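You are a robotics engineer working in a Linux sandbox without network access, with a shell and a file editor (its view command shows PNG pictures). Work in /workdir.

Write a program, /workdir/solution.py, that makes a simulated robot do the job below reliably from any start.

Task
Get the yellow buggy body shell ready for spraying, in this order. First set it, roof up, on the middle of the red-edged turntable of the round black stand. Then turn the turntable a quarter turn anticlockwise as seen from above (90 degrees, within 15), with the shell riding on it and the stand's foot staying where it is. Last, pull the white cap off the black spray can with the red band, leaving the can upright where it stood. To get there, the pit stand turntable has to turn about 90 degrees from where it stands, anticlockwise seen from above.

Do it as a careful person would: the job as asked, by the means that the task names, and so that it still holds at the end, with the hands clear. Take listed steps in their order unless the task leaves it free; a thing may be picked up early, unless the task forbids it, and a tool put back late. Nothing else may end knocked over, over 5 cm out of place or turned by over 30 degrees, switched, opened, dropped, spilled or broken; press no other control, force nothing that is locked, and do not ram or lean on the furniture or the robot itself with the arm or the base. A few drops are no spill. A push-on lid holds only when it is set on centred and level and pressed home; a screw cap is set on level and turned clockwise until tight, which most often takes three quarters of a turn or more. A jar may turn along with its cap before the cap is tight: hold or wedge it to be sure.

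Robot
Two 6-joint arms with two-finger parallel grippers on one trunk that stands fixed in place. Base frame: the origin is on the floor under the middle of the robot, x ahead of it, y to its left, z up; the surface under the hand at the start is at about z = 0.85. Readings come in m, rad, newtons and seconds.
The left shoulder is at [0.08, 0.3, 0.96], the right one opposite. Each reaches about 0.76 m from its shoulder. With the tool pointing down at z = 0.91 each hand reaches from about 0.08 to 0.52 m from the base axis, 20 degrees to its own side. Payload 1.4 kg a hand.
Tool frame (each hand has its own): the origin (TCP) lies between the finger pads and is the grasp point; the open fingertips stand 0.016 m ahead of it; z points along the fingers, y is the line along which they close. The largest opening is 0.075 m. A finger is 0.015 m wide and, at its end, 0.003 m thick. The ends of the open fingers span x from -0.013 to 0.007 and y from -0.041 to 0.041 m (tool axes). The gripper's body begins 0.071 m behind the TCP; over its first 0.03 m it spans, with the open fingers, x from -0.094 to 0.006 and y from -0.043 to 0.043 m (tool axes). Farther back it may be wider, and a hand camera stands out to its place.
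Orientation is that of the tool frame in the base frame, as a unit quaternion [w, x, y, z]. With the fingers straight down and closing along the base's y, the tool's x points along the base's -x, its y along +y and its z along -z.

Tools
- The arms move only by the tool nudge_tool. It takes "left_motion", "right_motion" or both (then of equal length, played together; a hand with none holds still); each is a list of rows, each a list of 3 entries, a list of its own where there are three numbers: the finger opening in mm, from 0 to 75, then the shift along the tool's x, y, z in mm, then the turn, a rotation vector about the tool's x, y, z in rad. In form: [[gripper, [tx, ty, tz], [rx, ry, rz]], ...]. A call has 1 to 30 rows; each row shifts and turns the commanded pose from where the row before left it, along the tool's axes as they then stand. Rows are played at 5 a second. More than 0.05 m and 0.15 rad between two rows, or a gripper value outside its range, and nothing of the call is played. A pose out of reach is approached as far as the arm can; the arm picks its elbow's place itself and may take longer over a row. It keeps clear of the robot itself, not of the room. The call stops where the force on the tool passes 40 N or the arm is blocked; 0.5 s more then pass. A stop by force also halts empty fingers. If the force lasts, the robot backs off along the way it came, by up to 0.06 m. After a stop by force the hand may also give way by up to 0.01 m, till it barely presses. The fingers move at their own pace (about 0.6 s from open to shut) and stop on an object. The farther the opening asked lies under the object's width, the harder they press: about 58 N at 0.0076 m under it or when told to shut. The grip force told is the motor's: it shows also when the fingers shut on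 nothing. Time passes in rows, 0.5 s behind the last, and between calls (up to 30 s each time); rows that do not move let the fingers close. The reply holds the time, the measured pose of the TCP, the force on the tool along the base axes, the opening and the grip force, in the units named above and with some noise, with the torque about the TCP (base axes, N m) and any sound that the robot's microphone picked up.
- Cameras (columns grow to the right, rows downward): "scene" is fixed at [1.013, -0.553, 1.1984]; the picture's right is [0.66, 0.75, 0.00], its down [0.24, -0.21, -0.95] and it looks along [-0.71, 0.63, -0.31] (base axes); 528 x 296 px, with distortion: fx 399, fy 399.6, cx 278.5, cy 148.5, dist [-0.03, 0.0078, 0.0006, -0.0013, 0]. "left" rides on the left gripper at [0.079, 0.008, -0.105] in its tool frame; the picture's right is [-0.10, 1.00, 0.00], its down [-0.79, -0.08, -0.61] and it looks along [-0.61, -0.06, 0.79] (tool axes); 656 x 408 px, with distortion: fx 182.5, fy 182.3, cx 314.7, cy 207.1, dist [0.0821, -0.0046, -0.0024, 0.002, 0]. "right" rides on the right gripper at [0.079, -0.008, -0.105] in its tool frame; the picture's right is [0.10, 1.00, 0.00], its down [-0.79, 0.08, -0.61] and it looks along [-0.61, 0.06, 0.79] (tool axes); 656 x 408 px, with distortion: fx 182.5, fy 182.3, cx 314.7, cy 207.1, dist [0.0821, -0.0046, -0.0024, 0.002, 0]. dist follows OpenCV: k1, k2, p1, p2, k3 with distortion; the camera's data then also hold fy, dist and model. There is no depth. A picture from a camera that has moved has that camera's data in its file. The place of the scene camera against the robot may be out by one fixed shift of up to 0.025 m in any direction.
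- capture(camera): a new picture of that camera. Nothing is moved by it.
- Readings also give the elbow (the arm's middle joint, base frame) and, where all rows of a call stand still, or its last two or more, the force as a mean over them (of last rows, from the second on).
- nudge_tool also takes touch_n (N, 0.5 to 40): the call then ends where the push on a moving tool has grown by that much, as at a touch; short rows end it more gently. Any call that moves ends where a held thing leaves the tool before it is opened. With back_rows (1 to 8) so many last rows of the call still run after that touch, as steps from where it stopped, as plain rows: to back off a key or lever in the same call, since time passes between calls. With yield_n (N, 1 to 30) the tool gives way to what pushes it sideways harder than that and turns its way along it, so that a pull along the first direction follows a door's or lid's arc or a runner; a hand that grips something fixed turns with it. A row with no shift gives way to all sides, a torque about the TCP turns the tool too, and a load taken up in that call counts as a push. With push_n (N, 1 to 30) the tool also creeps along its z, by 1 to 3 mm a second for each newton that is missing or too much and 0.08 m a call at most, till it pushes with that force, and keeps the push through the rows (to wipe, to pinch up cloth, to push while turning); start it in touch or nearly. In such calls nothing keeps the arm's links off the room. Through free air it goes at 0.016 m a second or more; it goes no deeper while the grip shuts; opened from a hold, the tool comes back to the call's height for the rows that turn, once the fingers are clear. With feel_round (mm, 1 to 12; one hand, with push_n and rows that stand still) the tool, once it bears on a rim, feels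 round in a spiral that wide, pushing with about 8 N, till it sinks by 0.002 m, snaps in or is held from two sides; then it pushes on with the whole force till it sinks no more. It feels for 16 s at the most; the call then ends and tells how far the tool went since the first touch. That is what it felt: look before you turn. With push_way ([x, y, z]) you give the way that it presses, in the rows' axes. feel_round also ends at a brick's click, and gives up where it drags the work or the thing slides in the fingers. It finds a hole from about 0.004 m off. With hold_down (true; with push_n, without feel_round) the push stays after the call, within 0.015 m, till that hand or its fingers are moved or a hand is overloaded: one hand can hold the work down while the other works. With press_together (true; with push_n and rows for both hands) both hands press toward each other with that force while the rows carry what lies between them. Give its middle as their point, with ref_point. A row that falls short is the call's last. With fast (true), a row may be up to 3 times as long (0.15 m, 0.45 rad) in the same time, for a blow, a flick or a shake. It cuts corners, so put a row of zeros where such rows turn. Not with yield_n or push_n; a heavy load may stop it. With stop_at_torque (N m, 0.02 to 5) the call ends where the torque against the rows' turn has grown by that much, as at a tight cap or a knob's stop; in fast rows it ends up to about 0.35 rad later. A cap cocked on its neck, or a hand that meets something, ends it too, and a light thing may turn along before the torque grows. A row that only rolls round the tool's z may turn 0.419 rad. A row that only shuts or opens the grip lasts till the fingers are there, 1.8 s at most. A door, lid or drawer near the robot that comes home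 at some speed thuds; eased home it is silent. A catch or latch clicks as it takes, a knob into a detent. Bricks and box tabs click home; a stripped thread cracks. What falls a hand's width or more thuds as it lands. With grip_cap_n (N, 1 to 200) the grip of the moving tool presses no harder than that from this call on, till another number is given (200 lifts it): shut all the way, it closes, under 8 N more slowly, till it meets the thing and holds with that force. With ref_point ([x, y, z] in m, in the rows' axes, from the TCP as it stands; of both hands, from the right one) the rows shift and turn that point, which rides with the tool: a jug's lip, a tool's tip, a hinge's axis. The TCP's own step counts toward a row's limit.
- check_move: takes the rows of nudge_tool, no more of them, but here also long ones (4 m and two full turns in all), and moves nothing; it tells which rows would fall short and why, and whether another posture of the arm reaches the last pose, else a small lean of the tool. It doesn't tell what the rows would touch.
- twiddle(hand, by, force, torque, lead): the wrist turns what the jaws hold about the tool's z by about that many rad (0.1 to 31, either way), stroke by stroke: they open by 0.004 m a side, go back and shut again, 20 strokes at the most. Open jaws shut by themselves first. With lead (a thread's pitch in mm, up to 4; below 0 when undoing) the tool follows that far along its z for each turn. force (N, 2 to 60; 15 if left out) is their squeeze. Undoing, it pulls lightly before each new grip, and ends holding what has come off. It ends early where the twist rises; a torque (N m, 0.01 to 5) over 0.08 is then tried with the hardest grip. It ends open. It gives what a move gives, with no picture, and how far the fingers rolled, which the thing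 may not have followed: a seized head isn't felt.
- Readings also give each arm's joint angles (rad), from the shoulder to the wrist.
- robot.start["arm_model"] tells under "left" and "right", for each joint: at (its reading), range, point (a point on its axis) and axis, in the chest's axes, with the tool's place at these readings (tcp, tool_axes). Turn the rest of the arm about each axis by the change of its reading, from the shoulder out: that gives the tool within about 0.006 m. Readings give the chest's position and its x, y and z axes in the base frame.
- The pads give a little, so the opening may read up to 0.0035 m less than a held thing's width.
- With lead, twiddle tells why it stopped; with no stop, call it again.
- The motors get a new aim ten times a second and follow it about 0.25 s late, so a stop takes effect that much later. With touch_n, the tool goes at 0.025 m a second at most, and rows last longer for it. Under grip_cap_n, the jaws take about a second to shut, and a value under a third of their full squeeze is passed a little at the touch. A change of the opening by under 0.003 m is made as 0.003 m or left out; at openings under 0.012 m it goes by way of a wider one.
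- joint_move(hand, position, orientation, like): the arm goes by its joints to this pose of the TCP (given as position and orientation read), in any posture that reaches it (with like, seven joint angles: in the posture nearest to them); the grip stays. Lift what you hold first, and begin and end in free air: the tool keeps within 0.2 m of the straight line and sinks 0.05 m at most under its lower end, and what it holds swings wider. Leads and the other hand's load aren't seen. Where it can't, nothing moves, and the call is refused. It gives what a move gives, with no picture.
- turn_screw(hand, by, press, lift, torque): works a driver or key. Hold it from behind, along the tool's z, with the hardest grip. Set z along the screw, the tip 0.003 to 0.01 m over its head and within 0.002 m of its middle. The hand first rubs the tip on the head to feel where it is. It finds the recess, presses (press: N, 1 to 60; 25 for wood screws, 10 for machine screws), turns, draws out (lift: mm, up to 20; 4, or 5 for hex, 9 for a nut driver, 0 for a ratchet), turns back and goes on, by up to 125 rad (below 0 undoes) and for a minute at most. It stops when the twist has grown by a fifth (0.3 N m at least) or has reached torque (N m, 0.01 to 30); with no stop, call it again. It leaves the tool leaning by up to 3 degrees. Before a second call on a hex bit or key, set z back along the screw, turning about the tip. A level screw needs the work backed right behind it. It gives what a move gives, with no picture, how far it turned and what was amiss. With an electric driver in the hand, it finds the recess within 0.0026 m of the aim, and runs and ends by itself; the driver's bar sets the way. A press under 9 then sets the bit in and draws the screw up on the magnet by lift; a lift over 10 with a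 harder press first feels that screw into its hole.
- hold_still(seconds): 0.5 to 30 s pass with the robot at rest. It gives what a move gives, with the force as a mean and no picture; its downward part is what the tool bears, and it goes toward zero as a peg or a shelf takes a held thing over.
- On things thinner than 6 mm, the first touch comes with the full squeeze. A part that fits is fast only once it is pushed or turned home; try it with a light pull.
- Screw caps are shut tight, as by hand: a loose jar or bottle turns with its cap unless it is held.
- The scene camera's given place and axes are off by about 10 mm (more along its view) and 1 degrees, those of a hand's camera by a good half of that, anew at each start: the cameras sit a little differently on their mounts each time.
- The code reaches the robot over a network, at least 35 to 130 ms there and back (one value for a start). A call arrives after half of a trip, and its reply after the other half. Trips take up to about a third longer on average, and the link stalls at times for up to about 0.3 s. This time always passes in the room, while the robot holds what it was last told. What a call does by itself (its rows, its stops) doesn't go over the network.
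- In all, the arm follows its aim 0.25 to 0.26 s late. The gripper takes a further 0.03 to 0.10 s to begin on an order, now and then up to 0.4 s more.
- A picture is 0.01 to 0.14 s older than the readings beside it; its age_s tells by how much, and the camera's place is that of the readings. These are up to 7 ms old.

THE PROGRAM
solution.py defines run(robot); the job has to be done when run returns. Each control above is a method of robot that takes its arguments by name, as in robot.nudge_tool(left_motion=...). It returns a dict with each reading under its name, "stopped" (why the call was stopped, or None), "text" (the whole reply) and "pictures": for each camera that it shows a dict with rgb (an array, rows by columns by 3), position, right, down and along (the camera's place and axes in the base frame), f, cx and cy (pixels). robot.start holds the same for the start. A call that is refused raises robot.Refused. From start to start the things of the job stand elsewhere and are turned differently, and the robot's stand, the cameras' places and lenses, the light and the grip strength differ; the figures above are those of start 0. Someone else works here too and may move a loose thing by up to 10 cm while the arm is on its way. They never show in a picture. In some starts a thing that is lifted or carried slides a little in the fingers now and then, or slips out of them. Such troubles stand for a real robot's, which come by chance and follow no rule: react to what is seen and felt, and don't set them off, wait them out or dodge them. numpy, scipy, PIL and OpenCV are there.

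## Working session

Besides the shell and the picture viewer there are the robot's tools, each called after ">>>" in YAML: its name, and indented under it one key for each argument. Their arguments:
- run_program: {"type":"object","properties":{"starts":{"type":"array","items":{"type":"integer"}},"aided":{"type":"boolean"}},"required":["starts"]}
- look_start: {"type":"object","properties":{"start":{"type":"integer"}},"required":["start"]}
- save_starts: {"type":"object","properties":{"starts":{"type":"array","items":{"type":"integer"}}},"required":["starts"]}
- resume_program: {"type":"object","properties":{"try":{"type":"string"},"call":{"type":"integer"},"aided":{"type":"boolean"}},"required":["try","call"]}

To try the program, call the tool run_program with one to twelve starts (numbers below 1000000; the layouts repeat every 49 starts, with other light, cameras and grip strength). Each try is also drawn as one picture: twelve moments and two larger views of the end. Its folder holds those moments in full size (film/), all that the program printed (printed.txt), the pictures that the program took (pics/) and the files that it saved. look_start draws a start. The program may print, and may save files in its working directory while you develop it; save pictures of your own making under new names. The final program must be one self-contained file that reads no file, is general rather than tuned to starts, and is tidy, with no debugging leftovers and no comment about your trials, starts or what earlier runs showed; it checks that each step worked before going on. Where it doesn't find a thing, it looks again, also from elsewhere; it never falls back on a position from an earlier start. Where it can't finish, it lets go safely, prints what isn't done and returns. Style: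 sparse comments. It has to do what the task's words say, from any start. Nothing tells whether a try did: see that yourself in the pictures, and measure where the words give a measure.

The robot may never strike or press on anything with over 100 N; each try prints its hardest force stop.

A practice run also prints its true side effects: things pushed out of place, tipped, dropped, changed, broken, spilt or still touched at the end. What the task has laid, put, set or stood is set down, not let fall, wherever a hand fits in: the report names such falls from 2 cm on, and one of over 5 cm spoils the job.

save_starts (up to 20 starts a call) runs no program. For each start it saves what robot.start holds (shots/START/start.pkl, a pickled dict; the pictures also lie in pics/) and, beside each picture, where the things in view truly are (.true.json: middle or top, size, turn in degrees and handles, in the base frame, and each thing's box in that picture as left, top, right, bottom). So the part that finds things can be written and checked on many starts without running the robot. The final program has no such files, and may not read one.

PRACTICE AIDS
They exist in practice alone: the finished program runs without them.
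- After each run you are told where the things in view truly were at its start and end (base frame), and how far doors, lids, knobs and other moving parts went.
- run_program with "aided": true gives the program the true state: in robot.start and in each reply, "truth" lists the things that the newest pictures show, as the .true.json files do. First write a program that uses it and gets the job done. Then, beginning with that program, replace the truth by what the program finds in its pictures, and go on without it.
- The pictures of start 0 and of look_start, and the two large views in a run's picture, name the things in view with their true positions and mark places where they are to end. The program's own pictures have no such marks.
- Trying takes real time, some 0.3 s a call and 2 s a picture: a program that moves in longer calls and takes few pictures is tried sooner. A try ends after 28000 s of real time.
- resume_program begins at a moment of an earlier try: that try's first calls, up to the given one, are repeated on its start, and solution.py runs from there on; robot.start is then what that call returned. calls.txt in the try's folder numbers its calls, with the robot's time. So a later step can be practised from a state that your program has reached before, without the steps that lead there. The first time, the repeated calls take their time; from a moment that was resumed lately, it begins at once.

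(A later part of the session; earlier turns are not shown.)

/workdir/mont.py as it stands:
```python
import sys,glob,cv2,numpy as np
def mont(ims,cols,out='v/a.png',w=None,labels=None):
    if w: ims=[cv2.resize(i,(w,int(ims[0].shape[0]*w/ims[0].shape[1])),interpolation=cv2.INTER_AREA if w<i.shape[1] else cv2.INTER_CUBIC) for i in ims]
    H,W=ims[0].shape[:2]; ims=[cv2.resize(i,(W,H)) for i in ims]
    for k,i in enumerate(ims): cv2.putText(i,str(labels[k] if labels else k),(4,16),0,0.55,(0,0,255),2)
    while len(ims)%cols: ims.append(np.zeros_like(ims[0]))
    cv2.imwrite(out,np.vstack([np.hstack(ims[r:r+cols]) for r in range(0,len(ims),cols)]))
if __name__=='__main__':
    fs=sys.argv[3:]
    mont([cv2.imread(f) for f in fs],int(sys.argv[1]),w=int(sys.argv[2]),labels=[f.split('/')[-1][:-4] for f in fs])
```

```bash
cd /workdir; cat dev/plan.py
```

```text
OPEN, HOVER, QUARTER = 0.075, 0.04, np.pi / 2
ARM_SPACE = 0.03  # the robot keeps its arms about this much farther apart than they need
ASIDE = [(0.04, 0), (0.04, 0.05), (0.09, 0.02), (0.09, 0.1), (0.03, 0.16), (0.15, 0.08), (0.15, 0.2), (0.22, 0.16)]


def length(*path):
    return sum(np.dot(apart(A, B), [1, 0.08]) for A, B in zip(path, path[1:]))


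def leg(arm, A, B):
    """Poses from A to B: on the straight line if that is within reach, or else joint by joint."""
    path = spaced(A, B, 0.025, 0.1)
    least = min(0, arm.room(A), arm.room(B))
    if min(map(arm.room, path)) < least - 1e-6:
        a, b = arm.joints(A), arm.joints(B)
        path = [shifted(arm.kin.tool(a + (b - a) * u), arm.shift) for u in np.linspace(0, 1, 2 * len(path) + 1)[1:-1]] + [B]
    return path


def route(bench, arm, goal, load=None, space=0.025):
    """The shortest of some ways to the goal that keeps the arm clear, and its load (name, pose in the hand) clear and over the bench."""
    start, other = arm.pose(), arm.other.balls(arm.other.pose(), arm.other.opening())
    edge, random = min(bench.front() + 0.04, start[0, 3], goal[0, 3]), np.random.default_rng(0)

    def gap(T):
        balls = arm.balls(T, arm.opening())
        if not load:
            return min(bench.gap(balls), ball_gap(balls, other) - ARM_SPACE)
        balls = np.vstack([balls, outline(load[0], T @ load[1])])
        return min(bench.gap(balls, **{load[0]: None}), ball_gap(balls, other) - ARM_SPACE, T[0, 3] - edge + space)

    def clearance(A, B):
        worst = 0
        for T in leg(arm, A, B):
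            wanted = min(space, *(g + 0.25 * length(T, E) for E, g in ends))
            worst = min(worst, gap(T) - wanted, T[2, 3] + 0.02 - min(start[2, 3], goal[2, 3]))
            if worst <= best:
                break
        return worst

    def stops(E, spread):
        inward = -rotz(arm.outward(E[:3, 3]))[:, 0]
        poses = [backed(E, 0.08)] + [shifted(E, up * UP + back * inward) for up, back in ASIDE]
        if spread:
            poses += [shifted(arm.kin.tool(q), arm.shift) for q in random.normal(arm.joints(E), spread, (120, 7))]
        poses = [T for T in poses if arm.room(T) > 0.02 and T[2, 3] >= E[2, 3] - 0.005]
        return [(0, E)] + [(clearance(E, T), T) for T in poses]

    ends = [(start, gap(start) - 0.003), (goal, max(gap(goal), 0) - 0.003)]
    best, path = -0.012, None
    for spread in (0, 0.25, 0.45):
        ways = product(stops(start, spread), stops(goal, spread))
        for (a, A), (b, B) in sorted(ways, key=lambda v: length(start, v[0][1], v[1][1], goal)):
            worst = min(a, b, clearance(A, B)) if min(a, b) > best else best
            if worst > best:
                best, path = worst, leg(arm, start, A) + leg(arm, A, B) + leg(arm, B, goal)
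            if best >= 0:
                break
        if best > -0.005:
            break
    if path is None:
        raise Failed(f"the {arm.side} arm finds no free way")
    return path


def vantages(bench, arm, names, heading=None, tilt=0.7, busy=()):
    """Poses from which the hand's camera has the whole of these things in view, best first; busy are balls to keep clear of."""
    P = np.vstack([apply(bench.things[name], OUTLINES[name]) for name in names])
    centre, hidden = (P.max(0) + P.min(0)) / 2, cv2.dilate(arm.hidden(OPEN), np.ones((21, 21)))
    outward, mat = arm.outward(centre), CELLS[::10, ::10][bench.bare[::10, ::10]]
    other = np.vstack([arm.other.balls(arm.other.pose(), OPEN), *busy])
    found = []
    for side, lean, dip in product(np.radians(range(-60, 61, 20)), (0.3, 0.5, 0.7, 0.9, 1.1), (0.2, 0.3, 0.4, 0.5)):
        T = aim(np.zeros(3), lean, outward + side)
        for far in (0.2, 0.225, 0.25, 0.28, 0.32, 0.37, 0.43):
            V = shifted(T, centre - far * aim(centre, lean + dip, outward + side)[:3, 2] - apply(T, arm.mount[:3, 3]))
            px = arm.lens.project(P, V @ arm.mount)
            if not arm.lens.inside(px, 16).all() or sample(hidden, px).mean() > 0.03 or arm.room(V) < 0.1:
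                continue
            balls, eye = arm.balls(V, OPEN), apply(V, arm.mount[:3, 3])
            lines = np.vstack([strung([*eye, 0], [*p, 0], 0.03) for p in P[::5]])
            if min(bench.gap(balls), ball_gap(balls, other) - ARM_SPACE) > 0.035 and eye[2] > TABLE + 0.11:
                blocked = bench.things_gap(lines, **dict.fromkeys(names)) < 0.005
                off = abs(side if heading is None else wrap(outward + side - heading))
                near = mat[np.linalg.norm(mat - eye, axis=1) < min(2.8 * (eye[2] - TABLE), 0.36)]
                area = arm.lens.inside(arm.lens.project(near, V @ arm.mount)).sum() * (10 * CELL) ** 2
                end_on = unit((eye - centre)[:2]) @ bench.things["shell"][:2, 0] if "shell" in names else 0
                cost = far + 0.06 * off + 0.05 * abs(lean - tilt) + 0.15 * blocked + 6 * max(0.02 - area, 0)
                cost += 0.08 * min(end_on, 0) ** 4 + 0.12 * bench.doubt * end_on ** 2
                found.append((cost + 0.05 * bench.whim() + 2 * bench.doubt * max(TABLE + 0.17 - eye[2], 0), V))
                break
    return [V for _, V in sorted(found, key=lambda t: t[0])]


# The shut fingers where they cross the turntable's edge: distance ahead of the TCP and half thickness.
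BLADE = np.array([[0.0125, 0.0015], [0.01, 0.002], [0.007, 0.0025], [0.004, 0.003], [0.001, 0.004], [-0.005, 0.006]])
PUSH_Z, COAST, POOR_PUSH = TABLE + 0.046, np.radians(4), 28
PASSING = (0, 0.008, 0.016, 0.026, HOVER)  # heights at which the hand passes the shell on its way down to a push and up from it


def pushing(P, corner, way, tilt, heading, slack=0.0):
    """Pose of the shut hand that touches the turntable P by a corner, so as to turn it this way round."""
    long_side = corner[0] * corner[1] * way < 0
    a = np.arctan2(corner[1], corner[0]) + yaw(P) - way * np.radians(np.arange(0, 45, 0.5))
    ahead = rotz(heading)[:, 0]
    tcp = P[:3, 3] * [1, 1, 0] + UP * PUSH_Z - BLADE[0, 0] * ahead
    tcp = tcp + ((0.058 if long_side else 0.0605) + slack) * np.column_stack([np.cos(a), np.sin(a), 0 * a])
    free = (from_plate(apply(inv(P), tcp[:, None] + BLADE[:, :1] * ahead)) - BLADE[:, 1]).min(1) >= min(slack, 0.007) - 0.0005
    return aim(tcp[free.argmax()], tilt, heading) if free.any() else None


def plan_push(bench, arm, P, S, angle, short_side=8.0, least=-0.003):
    """Cost and poses of the best push that turns the turntable P, with the shell S on it, by this angle."""
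    if not angle:
        return 0, []
    way, riding = np.sign(angle), inv(P) @ S
    stages = [P @ frame(rotz(a)) for a in np.linspace(0, angle, int(abs(angle) / 0.27) + 2)]
    headings = arm.outward(P[:3, 3]) + np.radians(np.arange(-75, 76, 15))
    swerve = abs(headings[:, None] - headings)
    swerve = np.where(swerve < 0.3, 0.3 * swerve, np.inf)
    best = (np.inf, None)
    for corner, tilt in product(product([-PLATE[0], PLATE[0]], [-PLATE[1], PLATE[1]]), (0.75, 0.9, 1.05)):
        handicap = 0 if corner[0] * corner[1] * way < 0 else short_side
        if from_shell(apply(inv(riding), [[*corner, PAD_Z]]))[0] < least + 0.005 or handicap >= best[0]:
            continue

        def price(T, Q, heights=(0,)):
            if T is None or arm.room(T) < 0.02 or arm.room(raised(T, heights[-1])) < 0:
                return np.inf
            balls = arm.balls(T, 0)
            balls = np.vstack([balls + [0, 0, h, 0] for h in heights])
            gap = bench.gap(balls, stand=None, foot=Q, shell=None)
            graze = (from_shell(apply(inv(Q @ riding), balls[:, :3])) - balls[:, 3]).min() - 0.007 * (len(heights) > 1)
            return np.exp(2 - min(gap, graze) / 0.004) + 0.1 / (1 + 10 * arm.room(T)) if gap > 0.002 and graze > least else np.inf

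        entry = [pushing(P, corner, way, tilt, h, 0.01) for h in headings]
        total = np.array([price(T, P, PASSING) for T in entry])
        total += handicap + 40 * max(tilt - 0.85, 0) ** 2
        paths = [[T] for T in entry]
        for k, Q in enumerate(stages):
            turning = total + (swerve if k else np.where(swerve == 0, 0, np.inf))
            total, before = turning.min(1), turning.argmin(1)
            poses = [pushing(Q, corner, way, tilt, h) if t < best[0] else None for h, t in zip(headings, total)]
            total = total + [price(T, Q) for T in poses]
            paths = [paths[i] + [T] for i, T in zip(before, poses)]
        leave = [pushing(Q, corner, way, tilt, h, 0.01) if t < best[0] else None for h, t in zip(headings, total)]
        total = total + [price(T, Q, PASSING) for T in leave]
        if total.min() < best[0]:
            best = (total.min(), paths[total.argmin()] + [leave[total.argmin()]])
    return best


GRIP_PLACE, DRAG_PLACE, BALANCE, CARRY_HEIGHT, SKIM_HEIGHT = -0.012, -0.018, 0.011, 0.022, 0.017
ALIGNING = 0.1  # shutting fingers turn the lying shell into line with them by about this much at most
HOLD_TILTS = (0.15, 0.25, 0.35, 0.45, 0.55, 0.65, 0.75, 0.85, 0.92, 0.98, 1.04, 1.09, 1.15, 1.2)


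def margin(bench, arm, path, **changes):
    """The less of the open hand's clearance and of its reach to spare, along these poses."""
    room = min(map(arm.room, path))
    return room if room < 0 else min(0.1 * room, *(bench.gap(arm.balls(T, OPEN), **changes) for T in path))


def descent(G, height=HOVER):
    return [raised(G, height), raised(G, height / 2), G]


def shell_holds(bench, arm, S, place=GRIP_PLACE, skew=0.0, roll=0.0, steepest=1.2):
    """The holds by the cabin that the hand can take on the shell where it lies."""
    cabin = frame(rot([roll, 0, 0]), [place, 0, 0.0425 + 0.012 * abs(roll)])
    holds = [cabin @ aim(np.zeros(3), tilt, end + skew) for tilt in HOLD_TILTS if tilt <= steepest for end in (0, np.pi)]
    return [H for H in holds if margin(bench, arm, [S @ T for T in descent(H)], shell=None if skew or roll else S) > 0.004]


def sweep(S, P, angle):
    """Where the shell S passes while the turntable P turns by this angle, and a little more."""
    turns = np.linspace(-0.1 * np.sign(angle), angle + 0.12 * np.sign(angle), 24)
    return np.vstack([outline("shell", P @ frame(rotz(a)) @ inv(P) @ S) for a in turns])


def resting_places(bench, arm, P, angle):
    """Poses for the shell on the turntable P from which it can be turned by this angle, each with a cost.

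    The hollow shell stands on its rim and is heavy at the tail, so it has to lie across the pad and a little forward.
    """
    places = []
    for a in np.radians(np.add.outer([0, 180], np.arange(40, 141, 10)).ravel()):
        S = P @ lying([0, 0, a], PAD_Z) @ frame(p=[BALANCE, 0, 0])
        gap = bench.things_gap(sweep(S, P, angle), shell=None, stand=None)
        if gap > 0.008:
            slant = 10 * max(abs(np.cos(a)) - 0.3, 0) ** 2
            push = plan_push(bench, arm, P, S, angle, np.inf if angle > 0 else 8, 0.002)[0]
            if push < POOR_PUSH - 5:
                places.append((slant + np.exp(3 - gap / 0.004) + push, S))
    return places


def plan_carry(bench, arm, S, places):
    """The hold on the shell and its pose on the turntable, or None if no one hold serves for both places."""
    best = (np.inf, None)
    for H, (cost, D) in product(shell_holds(bench, arm, S), places):
        cost += 3 * (tilt_of(H) - 0.7) ** 2 + 0.2 * abs(wrap(yaw(D) - yaw(S))) + 0.5 * bench.whim()
        if cost < best[0]:
            path = [arm.reaching(T, most) for T, most in zip(descent(D @ H), (0.15, 0.12, 0.09))]
            spare, pitch = margin(bench, arm, path, shell=D), np.mean([tilt_of(T) - tilt_of(H) for T in path])
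            cost += 0.15 / min(arm.room(S @ H), arm.room(path[2])) + 100 * pitch + np.exp(2 - spare / 0.003) if spare > 0.004 else np.inf
            best = min(best, (cost, (H, D)), key=lambda t: t[0])
    return best[1]


def run_up(bench, arm, H, D):
    """The shell's pose beside the stand from which it comes to D lengthwise, or None if there is no room for that."""
    P, heading = bench.things["stand"], heading_of(D @ H)
    most = np.clip(wrap(np.arctan2(*(P - bench.things["shell"])[1::-1, 3]) - heading), -0.5, 0.5)
    for turn in np.linspace(most, 0, 4):
        S = frame(rotz(turn) @ D[:3, :3], [*(P[:3, 3] - 0.18 * rotz(heading + turn)[:, 0])[:2], D[2, 3]])
        path = [S] + spaced(S, D, 0.04, 1)[:-1]
        gap = min(bench.gap(outline("shell", T), shell=None) for T in path)
        if S[0, 3] > bench.front() + 0.04 and min(gap, margin(bench, arm, [T @ H for T in path[:-1]], shell=None)) > 0.014:
            return S
    return None


def low_way(bench, arm, H, B):
    """The shell's poses on a way toward B just over the mat, as far as the mat is bare."""
    S, depth, front = raised(bench.things["shell"], SKIM_HEIGHT), bench.free_depth("shell"), bench.front()
    B = raised(B, S[2, 3] - B[2, 3])

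    def is_free(T):
        P = outline("shell", T)
        bare = (depth(P[P[:, 0] > front + 0.05, :3]) > 0).all() and T[0, 3] >= min(front + 0.06, S[0, 3], B[0, 3])
        return bare and bench.things_gap(P, shell=None) > 0.01 and margin(bench, arm, [T @ H], shell=None) > 0.005

    ways, steps = [], np.arange(-0.09, 0.091, 0.03)
    for step, u in product(product(steps, steps, [0]), (0, 0.25, 0.5)):
        ways.append([S, *(frame(between(S, B, v)[:3, :3], between(S, B, 0.5)[:3, 3] + step) for v in (u, 1 - u)), B])
    best = (length(S, B), [])
    for way in sorted(ways, key=lambda way: length(*way)):
        if 0.2 * length(*way) < best[0]:
            path = list(takewhile(is_free, (T for pair in zip(way, way[1:]) for T in spaced(*pair, 0.015, 0.12))))
            best = min(best, (0.2 * length(S, *path) + length(([S] + path)[-1], B), path), key=lambda t: t[0])
    return best[1]


def plan_drag(bench, arm, S, places):
    """Hand poses that pinch the shell, askew if need be, and slide it over bare mat to where it can be carried from."""
    depth, pivot = bench.free_depth("shell"), frame(p=[DRAG_PLACE, 0, 0])
    is_free = lambda path: all(depth(apply(T, OUTLINES["shell"])).min() > 0.004 for T in path)
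    slant = lambda M: abs(np.sin(yaw(M) - arm.outward(M[:3, 3])))
    ends = [lying([S[0, 3] + dx, S[1, 3] + dy, yaw(S) + np.radians(turn)], TABLE)
            for dx, dy, turn in product(np.arange(-0.14, 0.03, 0.02), np.arange(-0.06, 0.07, 0.02), range(-90, 91, 15))]
    ends = [M for M in ends if slant(M) < 0.72 and is_free([M])]
    ends.sort(key=lambda M: across(M, S) + 0.01 * apart(M, S)[1] + 0.1 * slant(M) + 2 * max(across(M, frame(p=arm.kin.base)) - 0.55, 0))
    served = {}
    for skew, roll in sorted(product(np.radians(range(-40, 41, 10)), (0, -0.15, 0.15, -0.3, 0.3)), key=lambda g: g[0] ** 2 + 12 * g[1] ** 2):
        A = S @ pivot @ frame(rotz(np.clip(skew, -ALIGNING, ALIGNING))) @ inv(pivot)
        holds = [inv(A) @ S @ H for H in shell_holds(bench, arm, S, DRAG_PLACE, skew, roll, 0.92) if arm.room(S @ H) > 0.08]
        if not holds or not is_free(spaced(S, A, 0.01, 0.1)):
            continue
        for k, M in enumerate(ends[:150]):
            via = frame(A[:3, :3], M[:3, 3])
            path = spaced(A, via, 0.015, 0.15) + spaced(via, M, 0.015, 0.15)
            if served.get(k, True) and is_free(path):
                spare = lambda H: margin(bench, arm, descent(M @ H) + [T @ H for T in path], shell=None)
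                H = max(holds, key=spare)
                if spare(H) > 0.004:
                    served[k] = plan_carry(bench, arm, M, places)
                    if served[k]:
                        return [T @ H for T in (A, via, M)]
    return None


def plan_shell(bench, right, left, angle):
    """A plan to carry the shell to the turntable and None, or None and one to slide it first; None if there is neither."""
    S, P = bench.things["shell"], bench.things["stand"]
    for pusher in (right, left):
        places = resting_places(bench, pusher, P, angle)
        carry = plan_carry(bench, right, S, places)
        drag = plan_drag(bench, right, S, places) if places and not carry and S[2, 3] == TABLE else None
        if carry or drag:
            return carry, drag
    return None


def turning_room(bench, right, left, D, angle):
    """Balls that fill the room needed to turn the turntable, with the shell at D, by this angle."""
    P = bench.things["stand"]
    for arm in (right, left):
        cost, path = plan_push(bench, arm, P, D, angle)
        if cost < POOR_PUSH:
            return np.vstack([sweep(D, P, angle)] + [arm.balls(T, 0) for T in path])
    return None


BODY_HOLD, CAP_HOLD, STANDOFF = 0.112, 0.181, 0.08


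def approach(G):
    return [backed(G, STANDOFF), backed(G, STANDOFF / 2), G]


def can_holds(bench, arm, C, *others):
    """Nearly level holds on the can's body that also serve at its other places, each with its margin."""
    found = []
    for a in np.radians(range(-80, 31, 8)):
        for tilt in (1.55, 1.47, 1.39):
            H = backed(aim(UP * BODY_HOLD, tilt, arm.outward(C[:3, 3]) + a), 0.003)
            spare = min(margin(bench, arm, approach(T @ H) + [raised(T @ H, 0.02)], can=None) for T in (C, *others))
            if spare > 0.008:
                found.append((min(spare, 0.05 * (tilt - 1.2)), H))
                break
    return found


def plan_uncap(bench, left, right, C, home, steepest=1.5):
    """Holds on the can at C, on its body for the left hand and on its cap for the right; or None."""
    if right.room(aim(C[:3, 3] + UP * CAP_HOLD, steepest, right.outward(C[:3, 3]))) < 0.1:
        return None
    bodies = [(m, G, left.balls(C @ G, OPEN)) for m, G in can_holds(bench, left, C, home)]
    best = (np.inf, None)
    for tilt, a in product(np.arange(0.9, steepest + 0.01, 0.1), np.radians(range(-30, 61, 10))):
        H = aim(UP * CAP_HOLD, tilt, right.outward(C[:3, 3]) + a)
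        path = approach(C @ H) + [raised(C @ H, 0.04)]
        spare = margin(bench, right, path, can=None)
        if spare > 0.006:
            balls = np.vstack([right.balls(T, OPEN) for T in path[1:3]])
            for m, G, holder in bodies:
                gap = ball_gap(balls, holder)
                cost = 4 * max(tilt - 1, 0) ** 2 + sum(np.exp(1 - g / 0.008) for g in (gap, spare, m)) + 0.7 * bench.whim()
                best = min(best, (cost if gap > 0.004 else np.inf, (G, H)), key=lambda t: t[0])
    return best[1]


def can_shifts(bench, C):
    """Places near the can, nearest first, that it can be moved to over bare mat."""
    depth = bench.free_depth("can")
    steps = np.arange(-0.135, 0.136, 0.015)
    for d in sorted(product(steps, steps, [0]), key=np.linalg.norm)[1:]:
        M = shifted(C, d)
        path = spaced(C, M, 0.01, 1)
        if all(depth(T[None, :3, 3])[0] > CAN_RADIUS + 0.004 for T in path) and bench.things_gap(outline("can", M), can=None) > 0.03:
            yield M


CAP_DOWN_TILT = 0.95


def plan_cap_place(bench, arm, height, busy):
    """The hand's pose that sets the cap, held at this height over its rim, on the nearest roomy patch of mat."""
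    spots = CELLS[::8, ::8].reshape(-1, 3)
    free = bench.free_depth()
    depth = free(spots)
    cost = np.linalg.norm((spots - arm.pose()[:3, 3])[:, :2], axis=1) - 6 * np.minimum(depth, 0.075)
    for i in np.argsort(cost):
        if depth[i] > CAN_RADIUS + 0.012:
            for a in (0, -0.35, 0.35, -0.7, 0.7):
                T = aim(spots[i] + UP * height, CAP_DOWN_TILT, arm.outward(spots[i]) + a)
                behind = T[:3, 3] - np.outer(np.arange(0.04, 0.17, 0.02), unit(T[:3, 2] * [1, 1, 0]))
                on_mat = behind[behind[:, 0] > bench.front() + 0.03]
                if (free(on_mat) > 0.02).all() and min(map(arm.room, descent(T, 0.07))) > 0.1:
                    balls = np.vstack([arm.balls(U, OPEN) for U in descent(T, 0.07)] + [outline("cap", frame(p=spots[i]))])
                    if min(bench.things_gap(balls), ball_gap(balls, busy) - ARM_SPACE) > 0.03:
                        return T
    raise Failed("no free place for the cap")
```

View /workdir/runs/067_start2029/film.png

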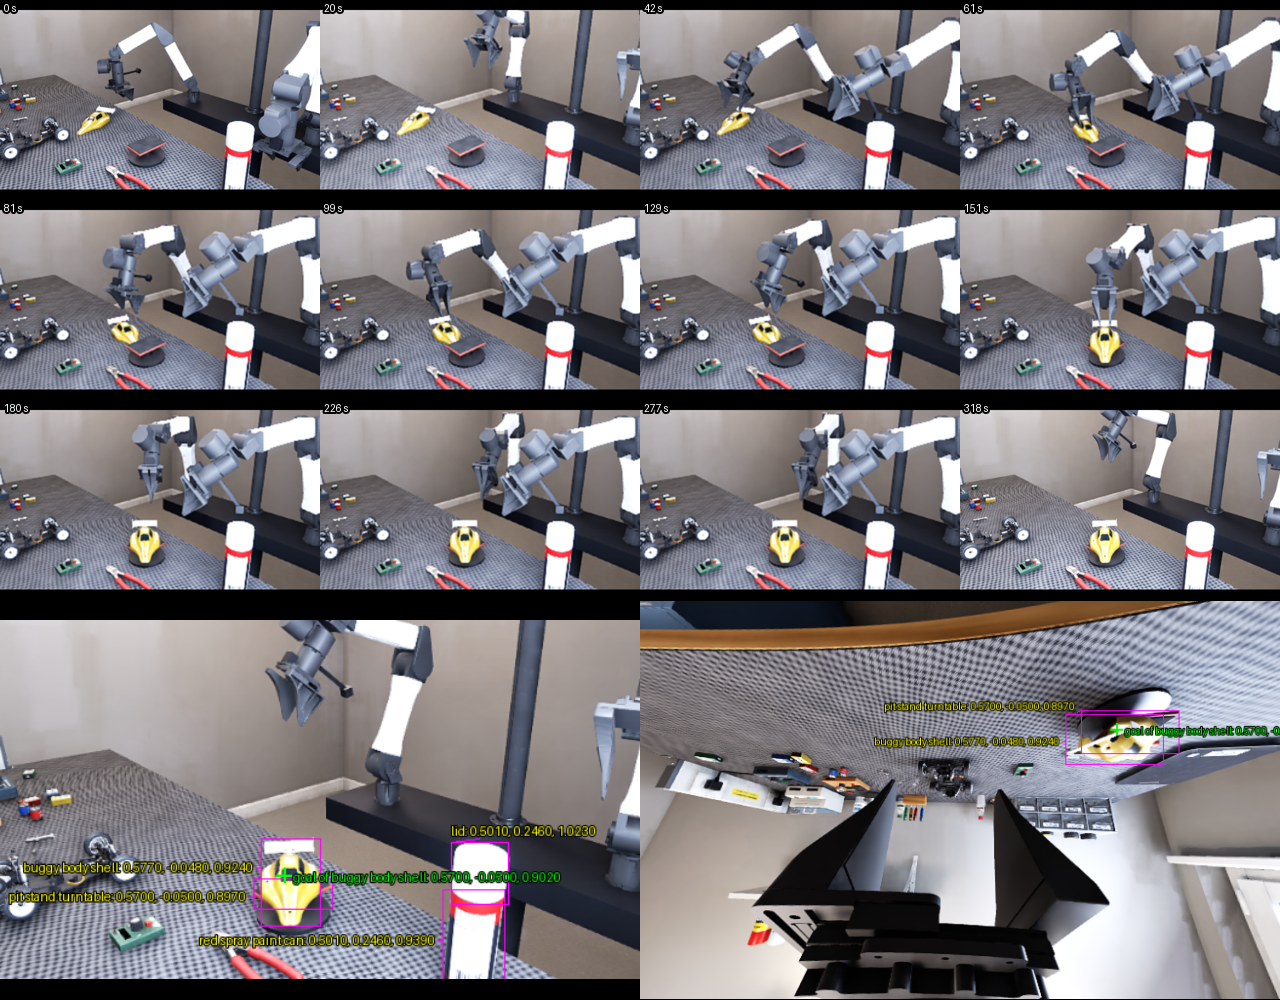

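```bash
cd /workdir; cat runs/067_start2030/log.txt | cut -c1-200 | head -120
```

```text
===== the bench is not surveyed 0.0
#0 look left lev True area 0.046 True miss [-3.   0.   0.1 -0.1] dq [ 0.1 -0.5  0.1 -3.5  0.8 -0.4] [-15.1  -2.5  -1.8]
  spot can [0.4992 0.0788 0.8517] -0.0 
#1 look right lev True area 0.046 True miss [3.2 0.1 1.2 0.1] dq [ 0.2  0.1 -0.2 -0.1  0.7  2. ] [-2.1 -0.1  2.5]
  spot can [0.4975 0.0853 0.8498] 0.0 
  fused [0.4954 0.0816]
  spot stand [ 0.5643 -0.0481  0.8499] 0.4 
  spot shell [ 0.5491 -0.2472  0.85  ] 87.4 
===== the shell is not set on the turntable 18.9
#2 look right lev True area 0.030 True miss [-6.1 -0.1 -1.  -0.3] dq [-0.5  0.4 -0.  -1.1  0.5  1.3] [-6.1  5.3  0.7]
  spot stand [ 0.5727 -0.0522  0.8499] 2.3 
  spot can [0.5015 0.0721 0.8489] 0.0 
  fused [0.5    0.0805]
#3 look right lev True area 0.043 True miss [-0.7  0.4 -0.8 -0.1] dq [-0.   0.3 -0.  -1.5  0.6  1.9] [-7.   1.1  0.2]
  spot shell [ 0.5535 -0.2498  0.85  ] 86.6 
plan None drag
#4 look right lev True area 0.040 True miss [ 3.2 -0.5  0.1  0. ] dq [ 0.  -0.1  0.  -0.9  0.9  1.8] [-5.1  1.5  0.1]
follow share 0.89 shift [-1.3  4.1  1.9] 0.1
  spot shell [ 0.5493 -0.2508  0.85  ] 86.7 
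pinched dz -2.6 right t 47.9 p [ 0.5479 -0.2717  0.8899] lead [ 0.5  3.4 -8.9] F [-5.5 -2.2 -0.4] op 0.0493 
dragged right t 58.2 p [ 0.5576 -0.2491  0.8952] lead [-22.9  -2.3 -23.8] F [1.  0.9 2.6] op 0.0446 
#5 look right lev True area 0.021 True miss [-2.3  0.4  1.1  1.1] dq [ 1.   0.1 -0.  -0.8  0.9  2.5] [-4.  -5.2  0.3]
  spot stand [ 0.5623 -0.0502  0.8499] 0.4 
  spot can [0.4923 0.0801 0.8498] 0.0 
  fused [0.496 0.081]
#6 look right lev True area 0.052 True miss [ 1.3 -0.4  0.1 -0.6] dq [ 0.1  0.1 -0.  -0.8  0.9  2. ] [-5.3  1.2  0.8]
  spot shell [ 0.5321 -0.2425  0.85  ] 171.1 
plan [  53. -130.] None
#7 look left lev True area 0.034 True miss [-3.9  1.   0.2  0.2] dq [-0.6  0.   0.1 -3.6  0.6 -1.1] [-18.8  -6.1  -1.8]
  spot stand [ 0.5673 -0.0516  0.8501] -0.2 
#8 look right lev True area 0.022 True miss [-0.8 -0.2 -0.2 -0.5] dq [-0.   0.1 -0.  -0.9  0.9  1.9] [-5.7  3.   0.2]
follow share 0.71 shift [-1.6  3.4  1.7] 0.0
  spot shell [ 0.5331 -0.2461  0.85  ] 171.1 
pinched dz -3.0 right t 91.9 p [ 0.5453 -0.248   0.8895] lead [-1.7 -1.3 -5.5] F [0.8 0.5 1.9] op 0.0454 
skimmed 14.3 right t 96.2 p [ 0.5273 -0.2155  0.9037] lead [ 1.5 -0.6 -2.7] F [-5.4  2.  -0.7] op 0.0446 
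   SEND right 102.2 lead [0. 0. 0.] 0.0 | stopped in row 8 (right hand): the held thing left the tool; the commanded pose is now the measured one
TROUBLE a move was stopped: stopped in row 8 (right hand): the held thing left the tool; the commanded pose is now the measured one
DUMP 1
#9 look right lev True area 0.044 True miss [-0.4 -0.3  0.3 -0.6] dq [-0.   0.1 -0.  -0.8  1.   2. ] [-5.2  3.   0.4]
  leaning 1.74 0
  spot shell [ 0.5473 -0.1269  0.8836] -120.6 
#10 look right lev True area 0.046 True miss [-2.1  0.5 -0.   0.3] dq [ 0.1  0.1  0.  -1.   0.8  2. ] [-5.1  1.6  0. ]
  leaning 1.73 0
  spot shell [ 0.5449 -0.1254  0.8842] -120.0 
#11 look right lev True area 0.026 True miss [-0.8  0.1  0.2  0.1] dq [ 0.2  0.1  0.  -0.9  0.9  2.1] [-5.   1.2  0.2]
  spot stand MISS
#12 look right lev True area 0.022 True miss [-2.8  0.4  0.1 -0.2] dq [ 0.   0.1  0.  -1.   0.8  2. ] [-5.1  1.9 -0. ]
  spot stand MISS
TROUBLE the stand could not be measured
DUMP 2
#13 look right lev True area 0.034 True miss [ 0.5 -0.1 -0.1 -0.2] dq [ 0.   0.1  0.  -0.9  0.8  2. ] [-5.1  2.3  0.1]
  spot stand MISS
TROUBLE the stand could not be measured
DUMP 3
#14 look right lev True area 0.034 True miss [ 0.2  0.   0.  -0.2] dq [-0.   0.1  0.  -0.9  0.8  2. ] [-5.1  2.4  0.1]
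  spot stand MISS
TROUBLE the stand could not be measured
DUMP 4
#15 look right lev True area 0.034 True miss [ 0.1  0.   0.  -0.3] dq [-0.1  0.1  0.  -0.9  0.8  2. ] [-5.1  2.7  0.1]
  spot stand MISS
TROUBLE the stand could not be measured
DUMP 5
#16 look right lev True area 0.024 True miss [-1.1  0.   0.  -0. ] dq [-0.1  0.2  0.  -1.   0.8  2. ] [-5.4  2.7  0.1]
  spot stand MISS
#17 look right lev True area 0.023 True miss [-1.7  0.4  0.1 -0. ] dq [-0.  -0.   0.1 -0.9  0.8  2.1] [-4.4  2.3 -1.1]
  spot stand MISS
TROUBLE the stand could not be measured
DUMP 6
#18 look right lev True area 0.034 True miss [ 0.4 -0.  -0.1 -0.2] dq [-0.1 -0.1  0.1 -0.8  0.8  2.1] [-4.4  2.6 -1. ]
  spot stand MISS
TROUBLE the stand could not be measured
DUMP 7
#19 look right lev True area 0.034 True miss [ 0.3 -0.1 -0.  -0. ] dq [-0.1 -0.1  0.1 -0.8  0.8  2. ] [-4.2  2.7 -0.9]
  spot stand MISS
TROUBLE the stand could not be measured
DUMP 8
#20 look right lev True area 0.034 True miss [ 0.1  0.1 -0.1 -0.1] dq [-0.2  0.1  0.  -0.9  0.8  2. ] [-5.   3.4 -0.2]
  spot stand MISS
TROUBLE the stand could not be measured
DUMP 9
#21 look right lev True area 0.034 True miss [ 0.1  0.  -0.1 -0.1] dq [-0.2  0.1  0.  -0.9  0.8  1.9] [-5.1  3.7 -0.2]
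  spot stand MISS
TROUBLE the stand could not be measured
DUMP 10
```

View /workdir/runs/067_start2030/film.png

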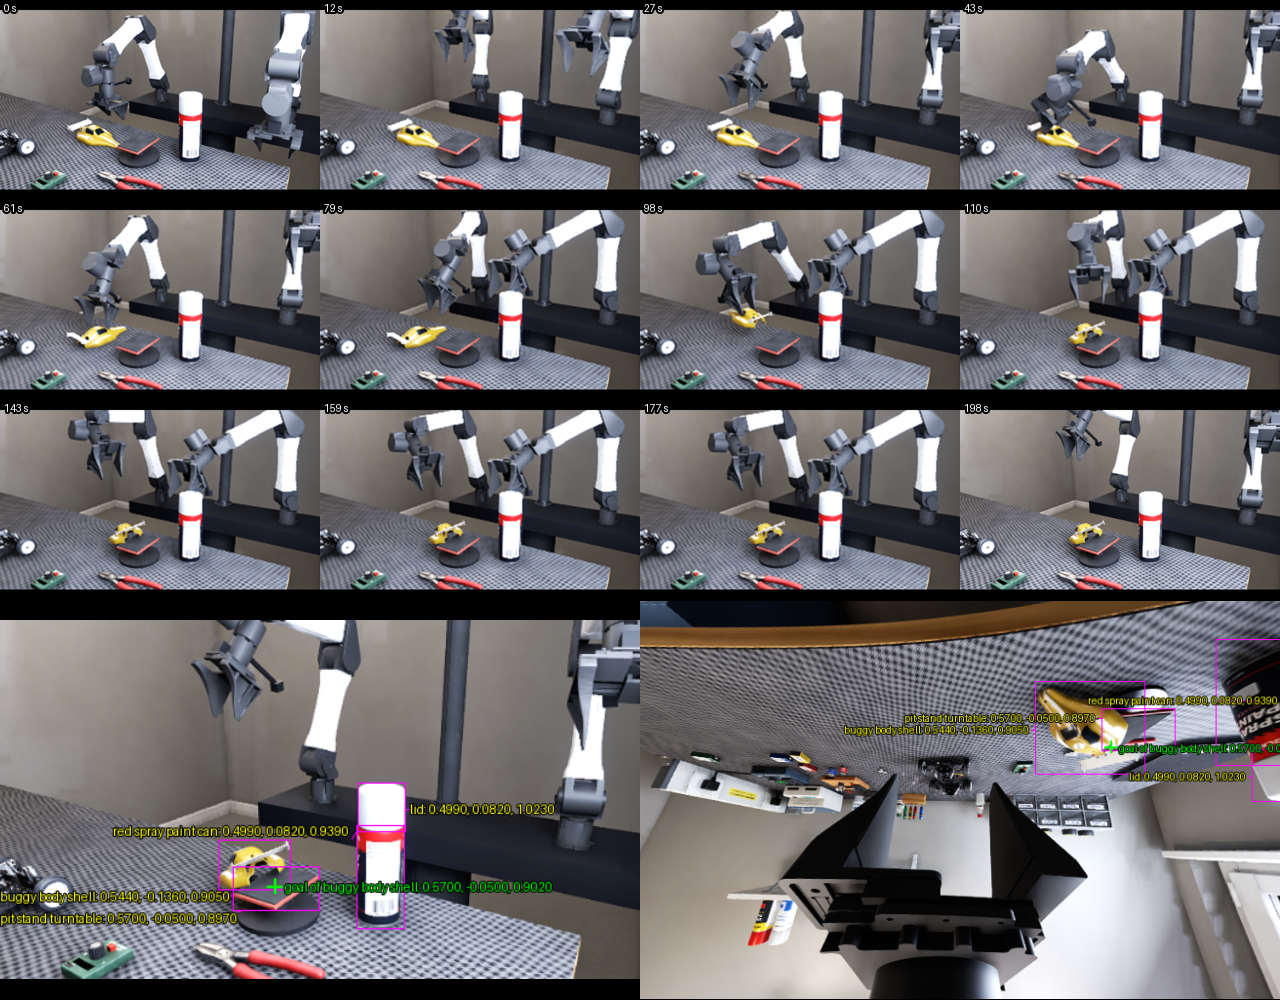

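```bash
cd /workdir; export OMP_NUM_THREADS=1; cat dev/sv.py; python3 dev/sv.py 067_start2030 - 9 11 12 13 16 17; cat dev/base.py | head -80
```

```text
exec(open('dev/base.py').read())
run,name=sys.argv[1:3]; Z=sights(run); ks=[int(a) for a in sys.argv[3:]]; ims=[]
for k in ks:
    si=Z[k]
    try: sets=[si.project(apply(true_pose(si,n),OUTLINES[n])) for n in name.split(',') if n!='-']
    except KeyError: sets=[]
    ims.append(whole(si,sets))
mont(ims,2 if len(ks)<7 else 3,labels=ks,w=780 if len(ks)<7 else 560)
import re,sys,pickle,json,glob,os,time
import numpy as np, cv2
from copy import copy
from functools import partial, cached_property
from itertools import product, takewhile
from scipy.spatial.distance import cdist
from scipy.ndimage import gaussian_filter1d, binary_fill_holes
from scipy.spatial import cKDTree
sys.path.insert(0,'/workdir')
from mont import mont
for _f in ["kin","cam","weave","edges","hand","body","things","arm","bench","plan"]: exec(open(f'/workdir/dev/{_f}.py').read())
np.set_printoptions(precision=4,suppress=True,linewidth=200)
def start(i): return pickle.load(open(f'/workdir/shots/{i}/start.pkl','rb'))
def things(i):
    T={}
    for c in ['scene','left','right']:
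        for t in json.load(open(f'/workdir/shots/{i}/pics/000_{c}.true.json'))['things']: T.setdefault(t['name'],t)
    return T
def loadpic(f):
    d=json.load(open(f[:-4]+'.json')); d['rgb']=cv2.imread(f)[...,::-1].copy(); return d
def top(v,c,half=0.15,res=0.0005,z=0.85,pose=None):
    g=np.arange(-half,half,res); Y,X=np.meshgrid(c[1]-g,c[0]-g)
    return sample(v.rgb,v.project(np.dstack([X,Y,0*X+z]),pose))[...,::-1].copy()
def pose_of(r, side):
    w, x, y, z = r[side + "_orientation"]
    return frame(Rotation.from_quat([x, y, z, w]).as_matrix(), r[side + "_position"])
def nominal(side):
    s=1 if side=='left' else -1
    return frame(Rotation.from_matrix(np.array([[-0.098*s,-0.7872,-0.6088],[0.9952,-0.0775*s,-0.0605*s],[0,-0.6118,0.791]])).as_matrix(),[0.079,0.008*s,-0.105])
def things(i):
    T={}
    for c in ['scene','left','right']:
        for t in json.load(open(f'/workdir/shots/{i}/pics/000_{c}.true.json'))['things']: T.setdefault(t['name'],t)
    T.setdefault('pit stand',{'centre':T['pit stand top']['top']})
    return T
def overlay(v,sets,size=(520,400),pad=24,gamma=0.7,focus=None):
    q=np.vstack(sets) if focus is None else focus; q=q[v.inside(q,-30)]; c=(q.max(0)+q.min(0))/2; s=min(np.array(size)/(np.ptp(q,axis=0)+pad)); h=np.array(size)/2
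    im=cv2.warpAffine((255*(v.rgb[...,::-1]/255.)**gamma).astype(np.uint8),np.array([[s,0,h[0]-s*c[0]],[0,s,h[1]-s*c[1]]]),size,flags=cv2.INTER_CUBIC)
    for k,px in enumerate(sets):
        for u in (px-c)*s+h: cv2.circle(im,tuple(int(round(a)) for a in u),1,[(0,255,0),(255,255,0),(255,0,255),(0,255,255),(255,0,0)][k%5],-1)
    return im[::-1,::-1].copy()
class Fake:
    def __init__(s,i): s.start=start(i)
def world(i):
    r=Fake(i); latest=dict(r.start); L=Arm(r,'left',latest); R=Arm(r,'right',latest); L.other,R.other=R,L
    for A in (L,R): A.offsets=np.zeros(7); A.shift=np.zeros(3); A.clues=[]
    t=things(i); B=Bench(); st=t['pit stand']['centre']
    B.things['stand']=lying([*st[:2],0],TABLE); B.things['can']=lying([*t['red spray paint can']['centre'][:2],0],TABLE)
    B.things['shell']=lying([*t['buggy body shell']['centre'][:2],np.radians(t['buggy body shell']['yaw']-90)],TABLE); B.left_end=st[1]+.39
    X,Y=CELLS[...,0]-st[0],CELLS[...,1]-st[1]
    rect=lambda x0,x1,y0,y1:(X>x0)&(X<x1)&(Y>y0)&(Y<y1)
    B.bare=rect(-.175,.3,-.65,.39)&~rect(.135,1,-.5,-.27)&~rect(.09,.16,-.04,.15)&~rect(.13,1,.17,1)&~rect(.18,1,-.14,-.085)
    for n in B.things: B.eyes[n]=B.things[n][:3,3]+[-.18,0,.2]; B.bare&=~B.footprint(n,.006,True)
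    for A in (L,R): A.latest[A.side+'_position']=[.33,A.kin.base[1],1.11]
    return B,L,R
def sights(run):
    d=glob.glob(f'/workdir/runs/{run}*')[0]; Z=pickle.load(open(d+'/sights.pkl','rb'))
    fs=[f for f in sorted(glob.glob(d+'/pics/*.png')) if 'scene' not in f and not os.path.basename(f).startswith('000')]
    class L:
        def __len__(s): return len(Z)
        def __getitem__(s,k):
            z=Z[k]; v=View(loadpic(fs[k])); si=Sight(v,z['pose'],cv2.dilate(paint(v,hand_parts(z['opening']),z['mount']),np.ones((7,7))),z['levelled']); si.z=z; return si
    return L()
def whole(si,sets=(),gamma=0.75):
    im=(255*(si.view.rgb[...,::-1]/255.)**gamma).astype(np.uint8).copy()
    for k,px in enumerate(sets):
        for u in px: cv2.circle(im,tuple(int(round(a)) for a in u),1,[(0,255,0),(255,255,0),(255,0,255),(0,255,255),(255,0,0)][k%5],-1)
    return im[::-1,::-1].copy()
def true_pose(si,name):
    t=si.z['truth']
    if name=='shell': t=t['buggy body shell']; return lying([*t['centre'][:2],np.radians(t['yaw']-90)],t['centre'][2]-.022)
    if name=='can': t=t['red spray paint can']; return lying([*t['centre'][:2],0],t['centre'][2]-.089)
    t=t['pit stand turntable']; return lying([*t['centre'][:2],np.radians(t['now'])],TABLE)
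def replay(run,i,upto=None):
    B,L,R=world(i); B.bare[:]=False; B.left_end=.3; Z=sights(run)
    for k in range(upto or len(Z)):
        si=Z[k]; B.note(si,keep=si.z['side']=='right')
    return B,L,R
def barepic(B,extra=()):
    im=np.dstack([B.bare*120]*3).astype(np.uint8)
```

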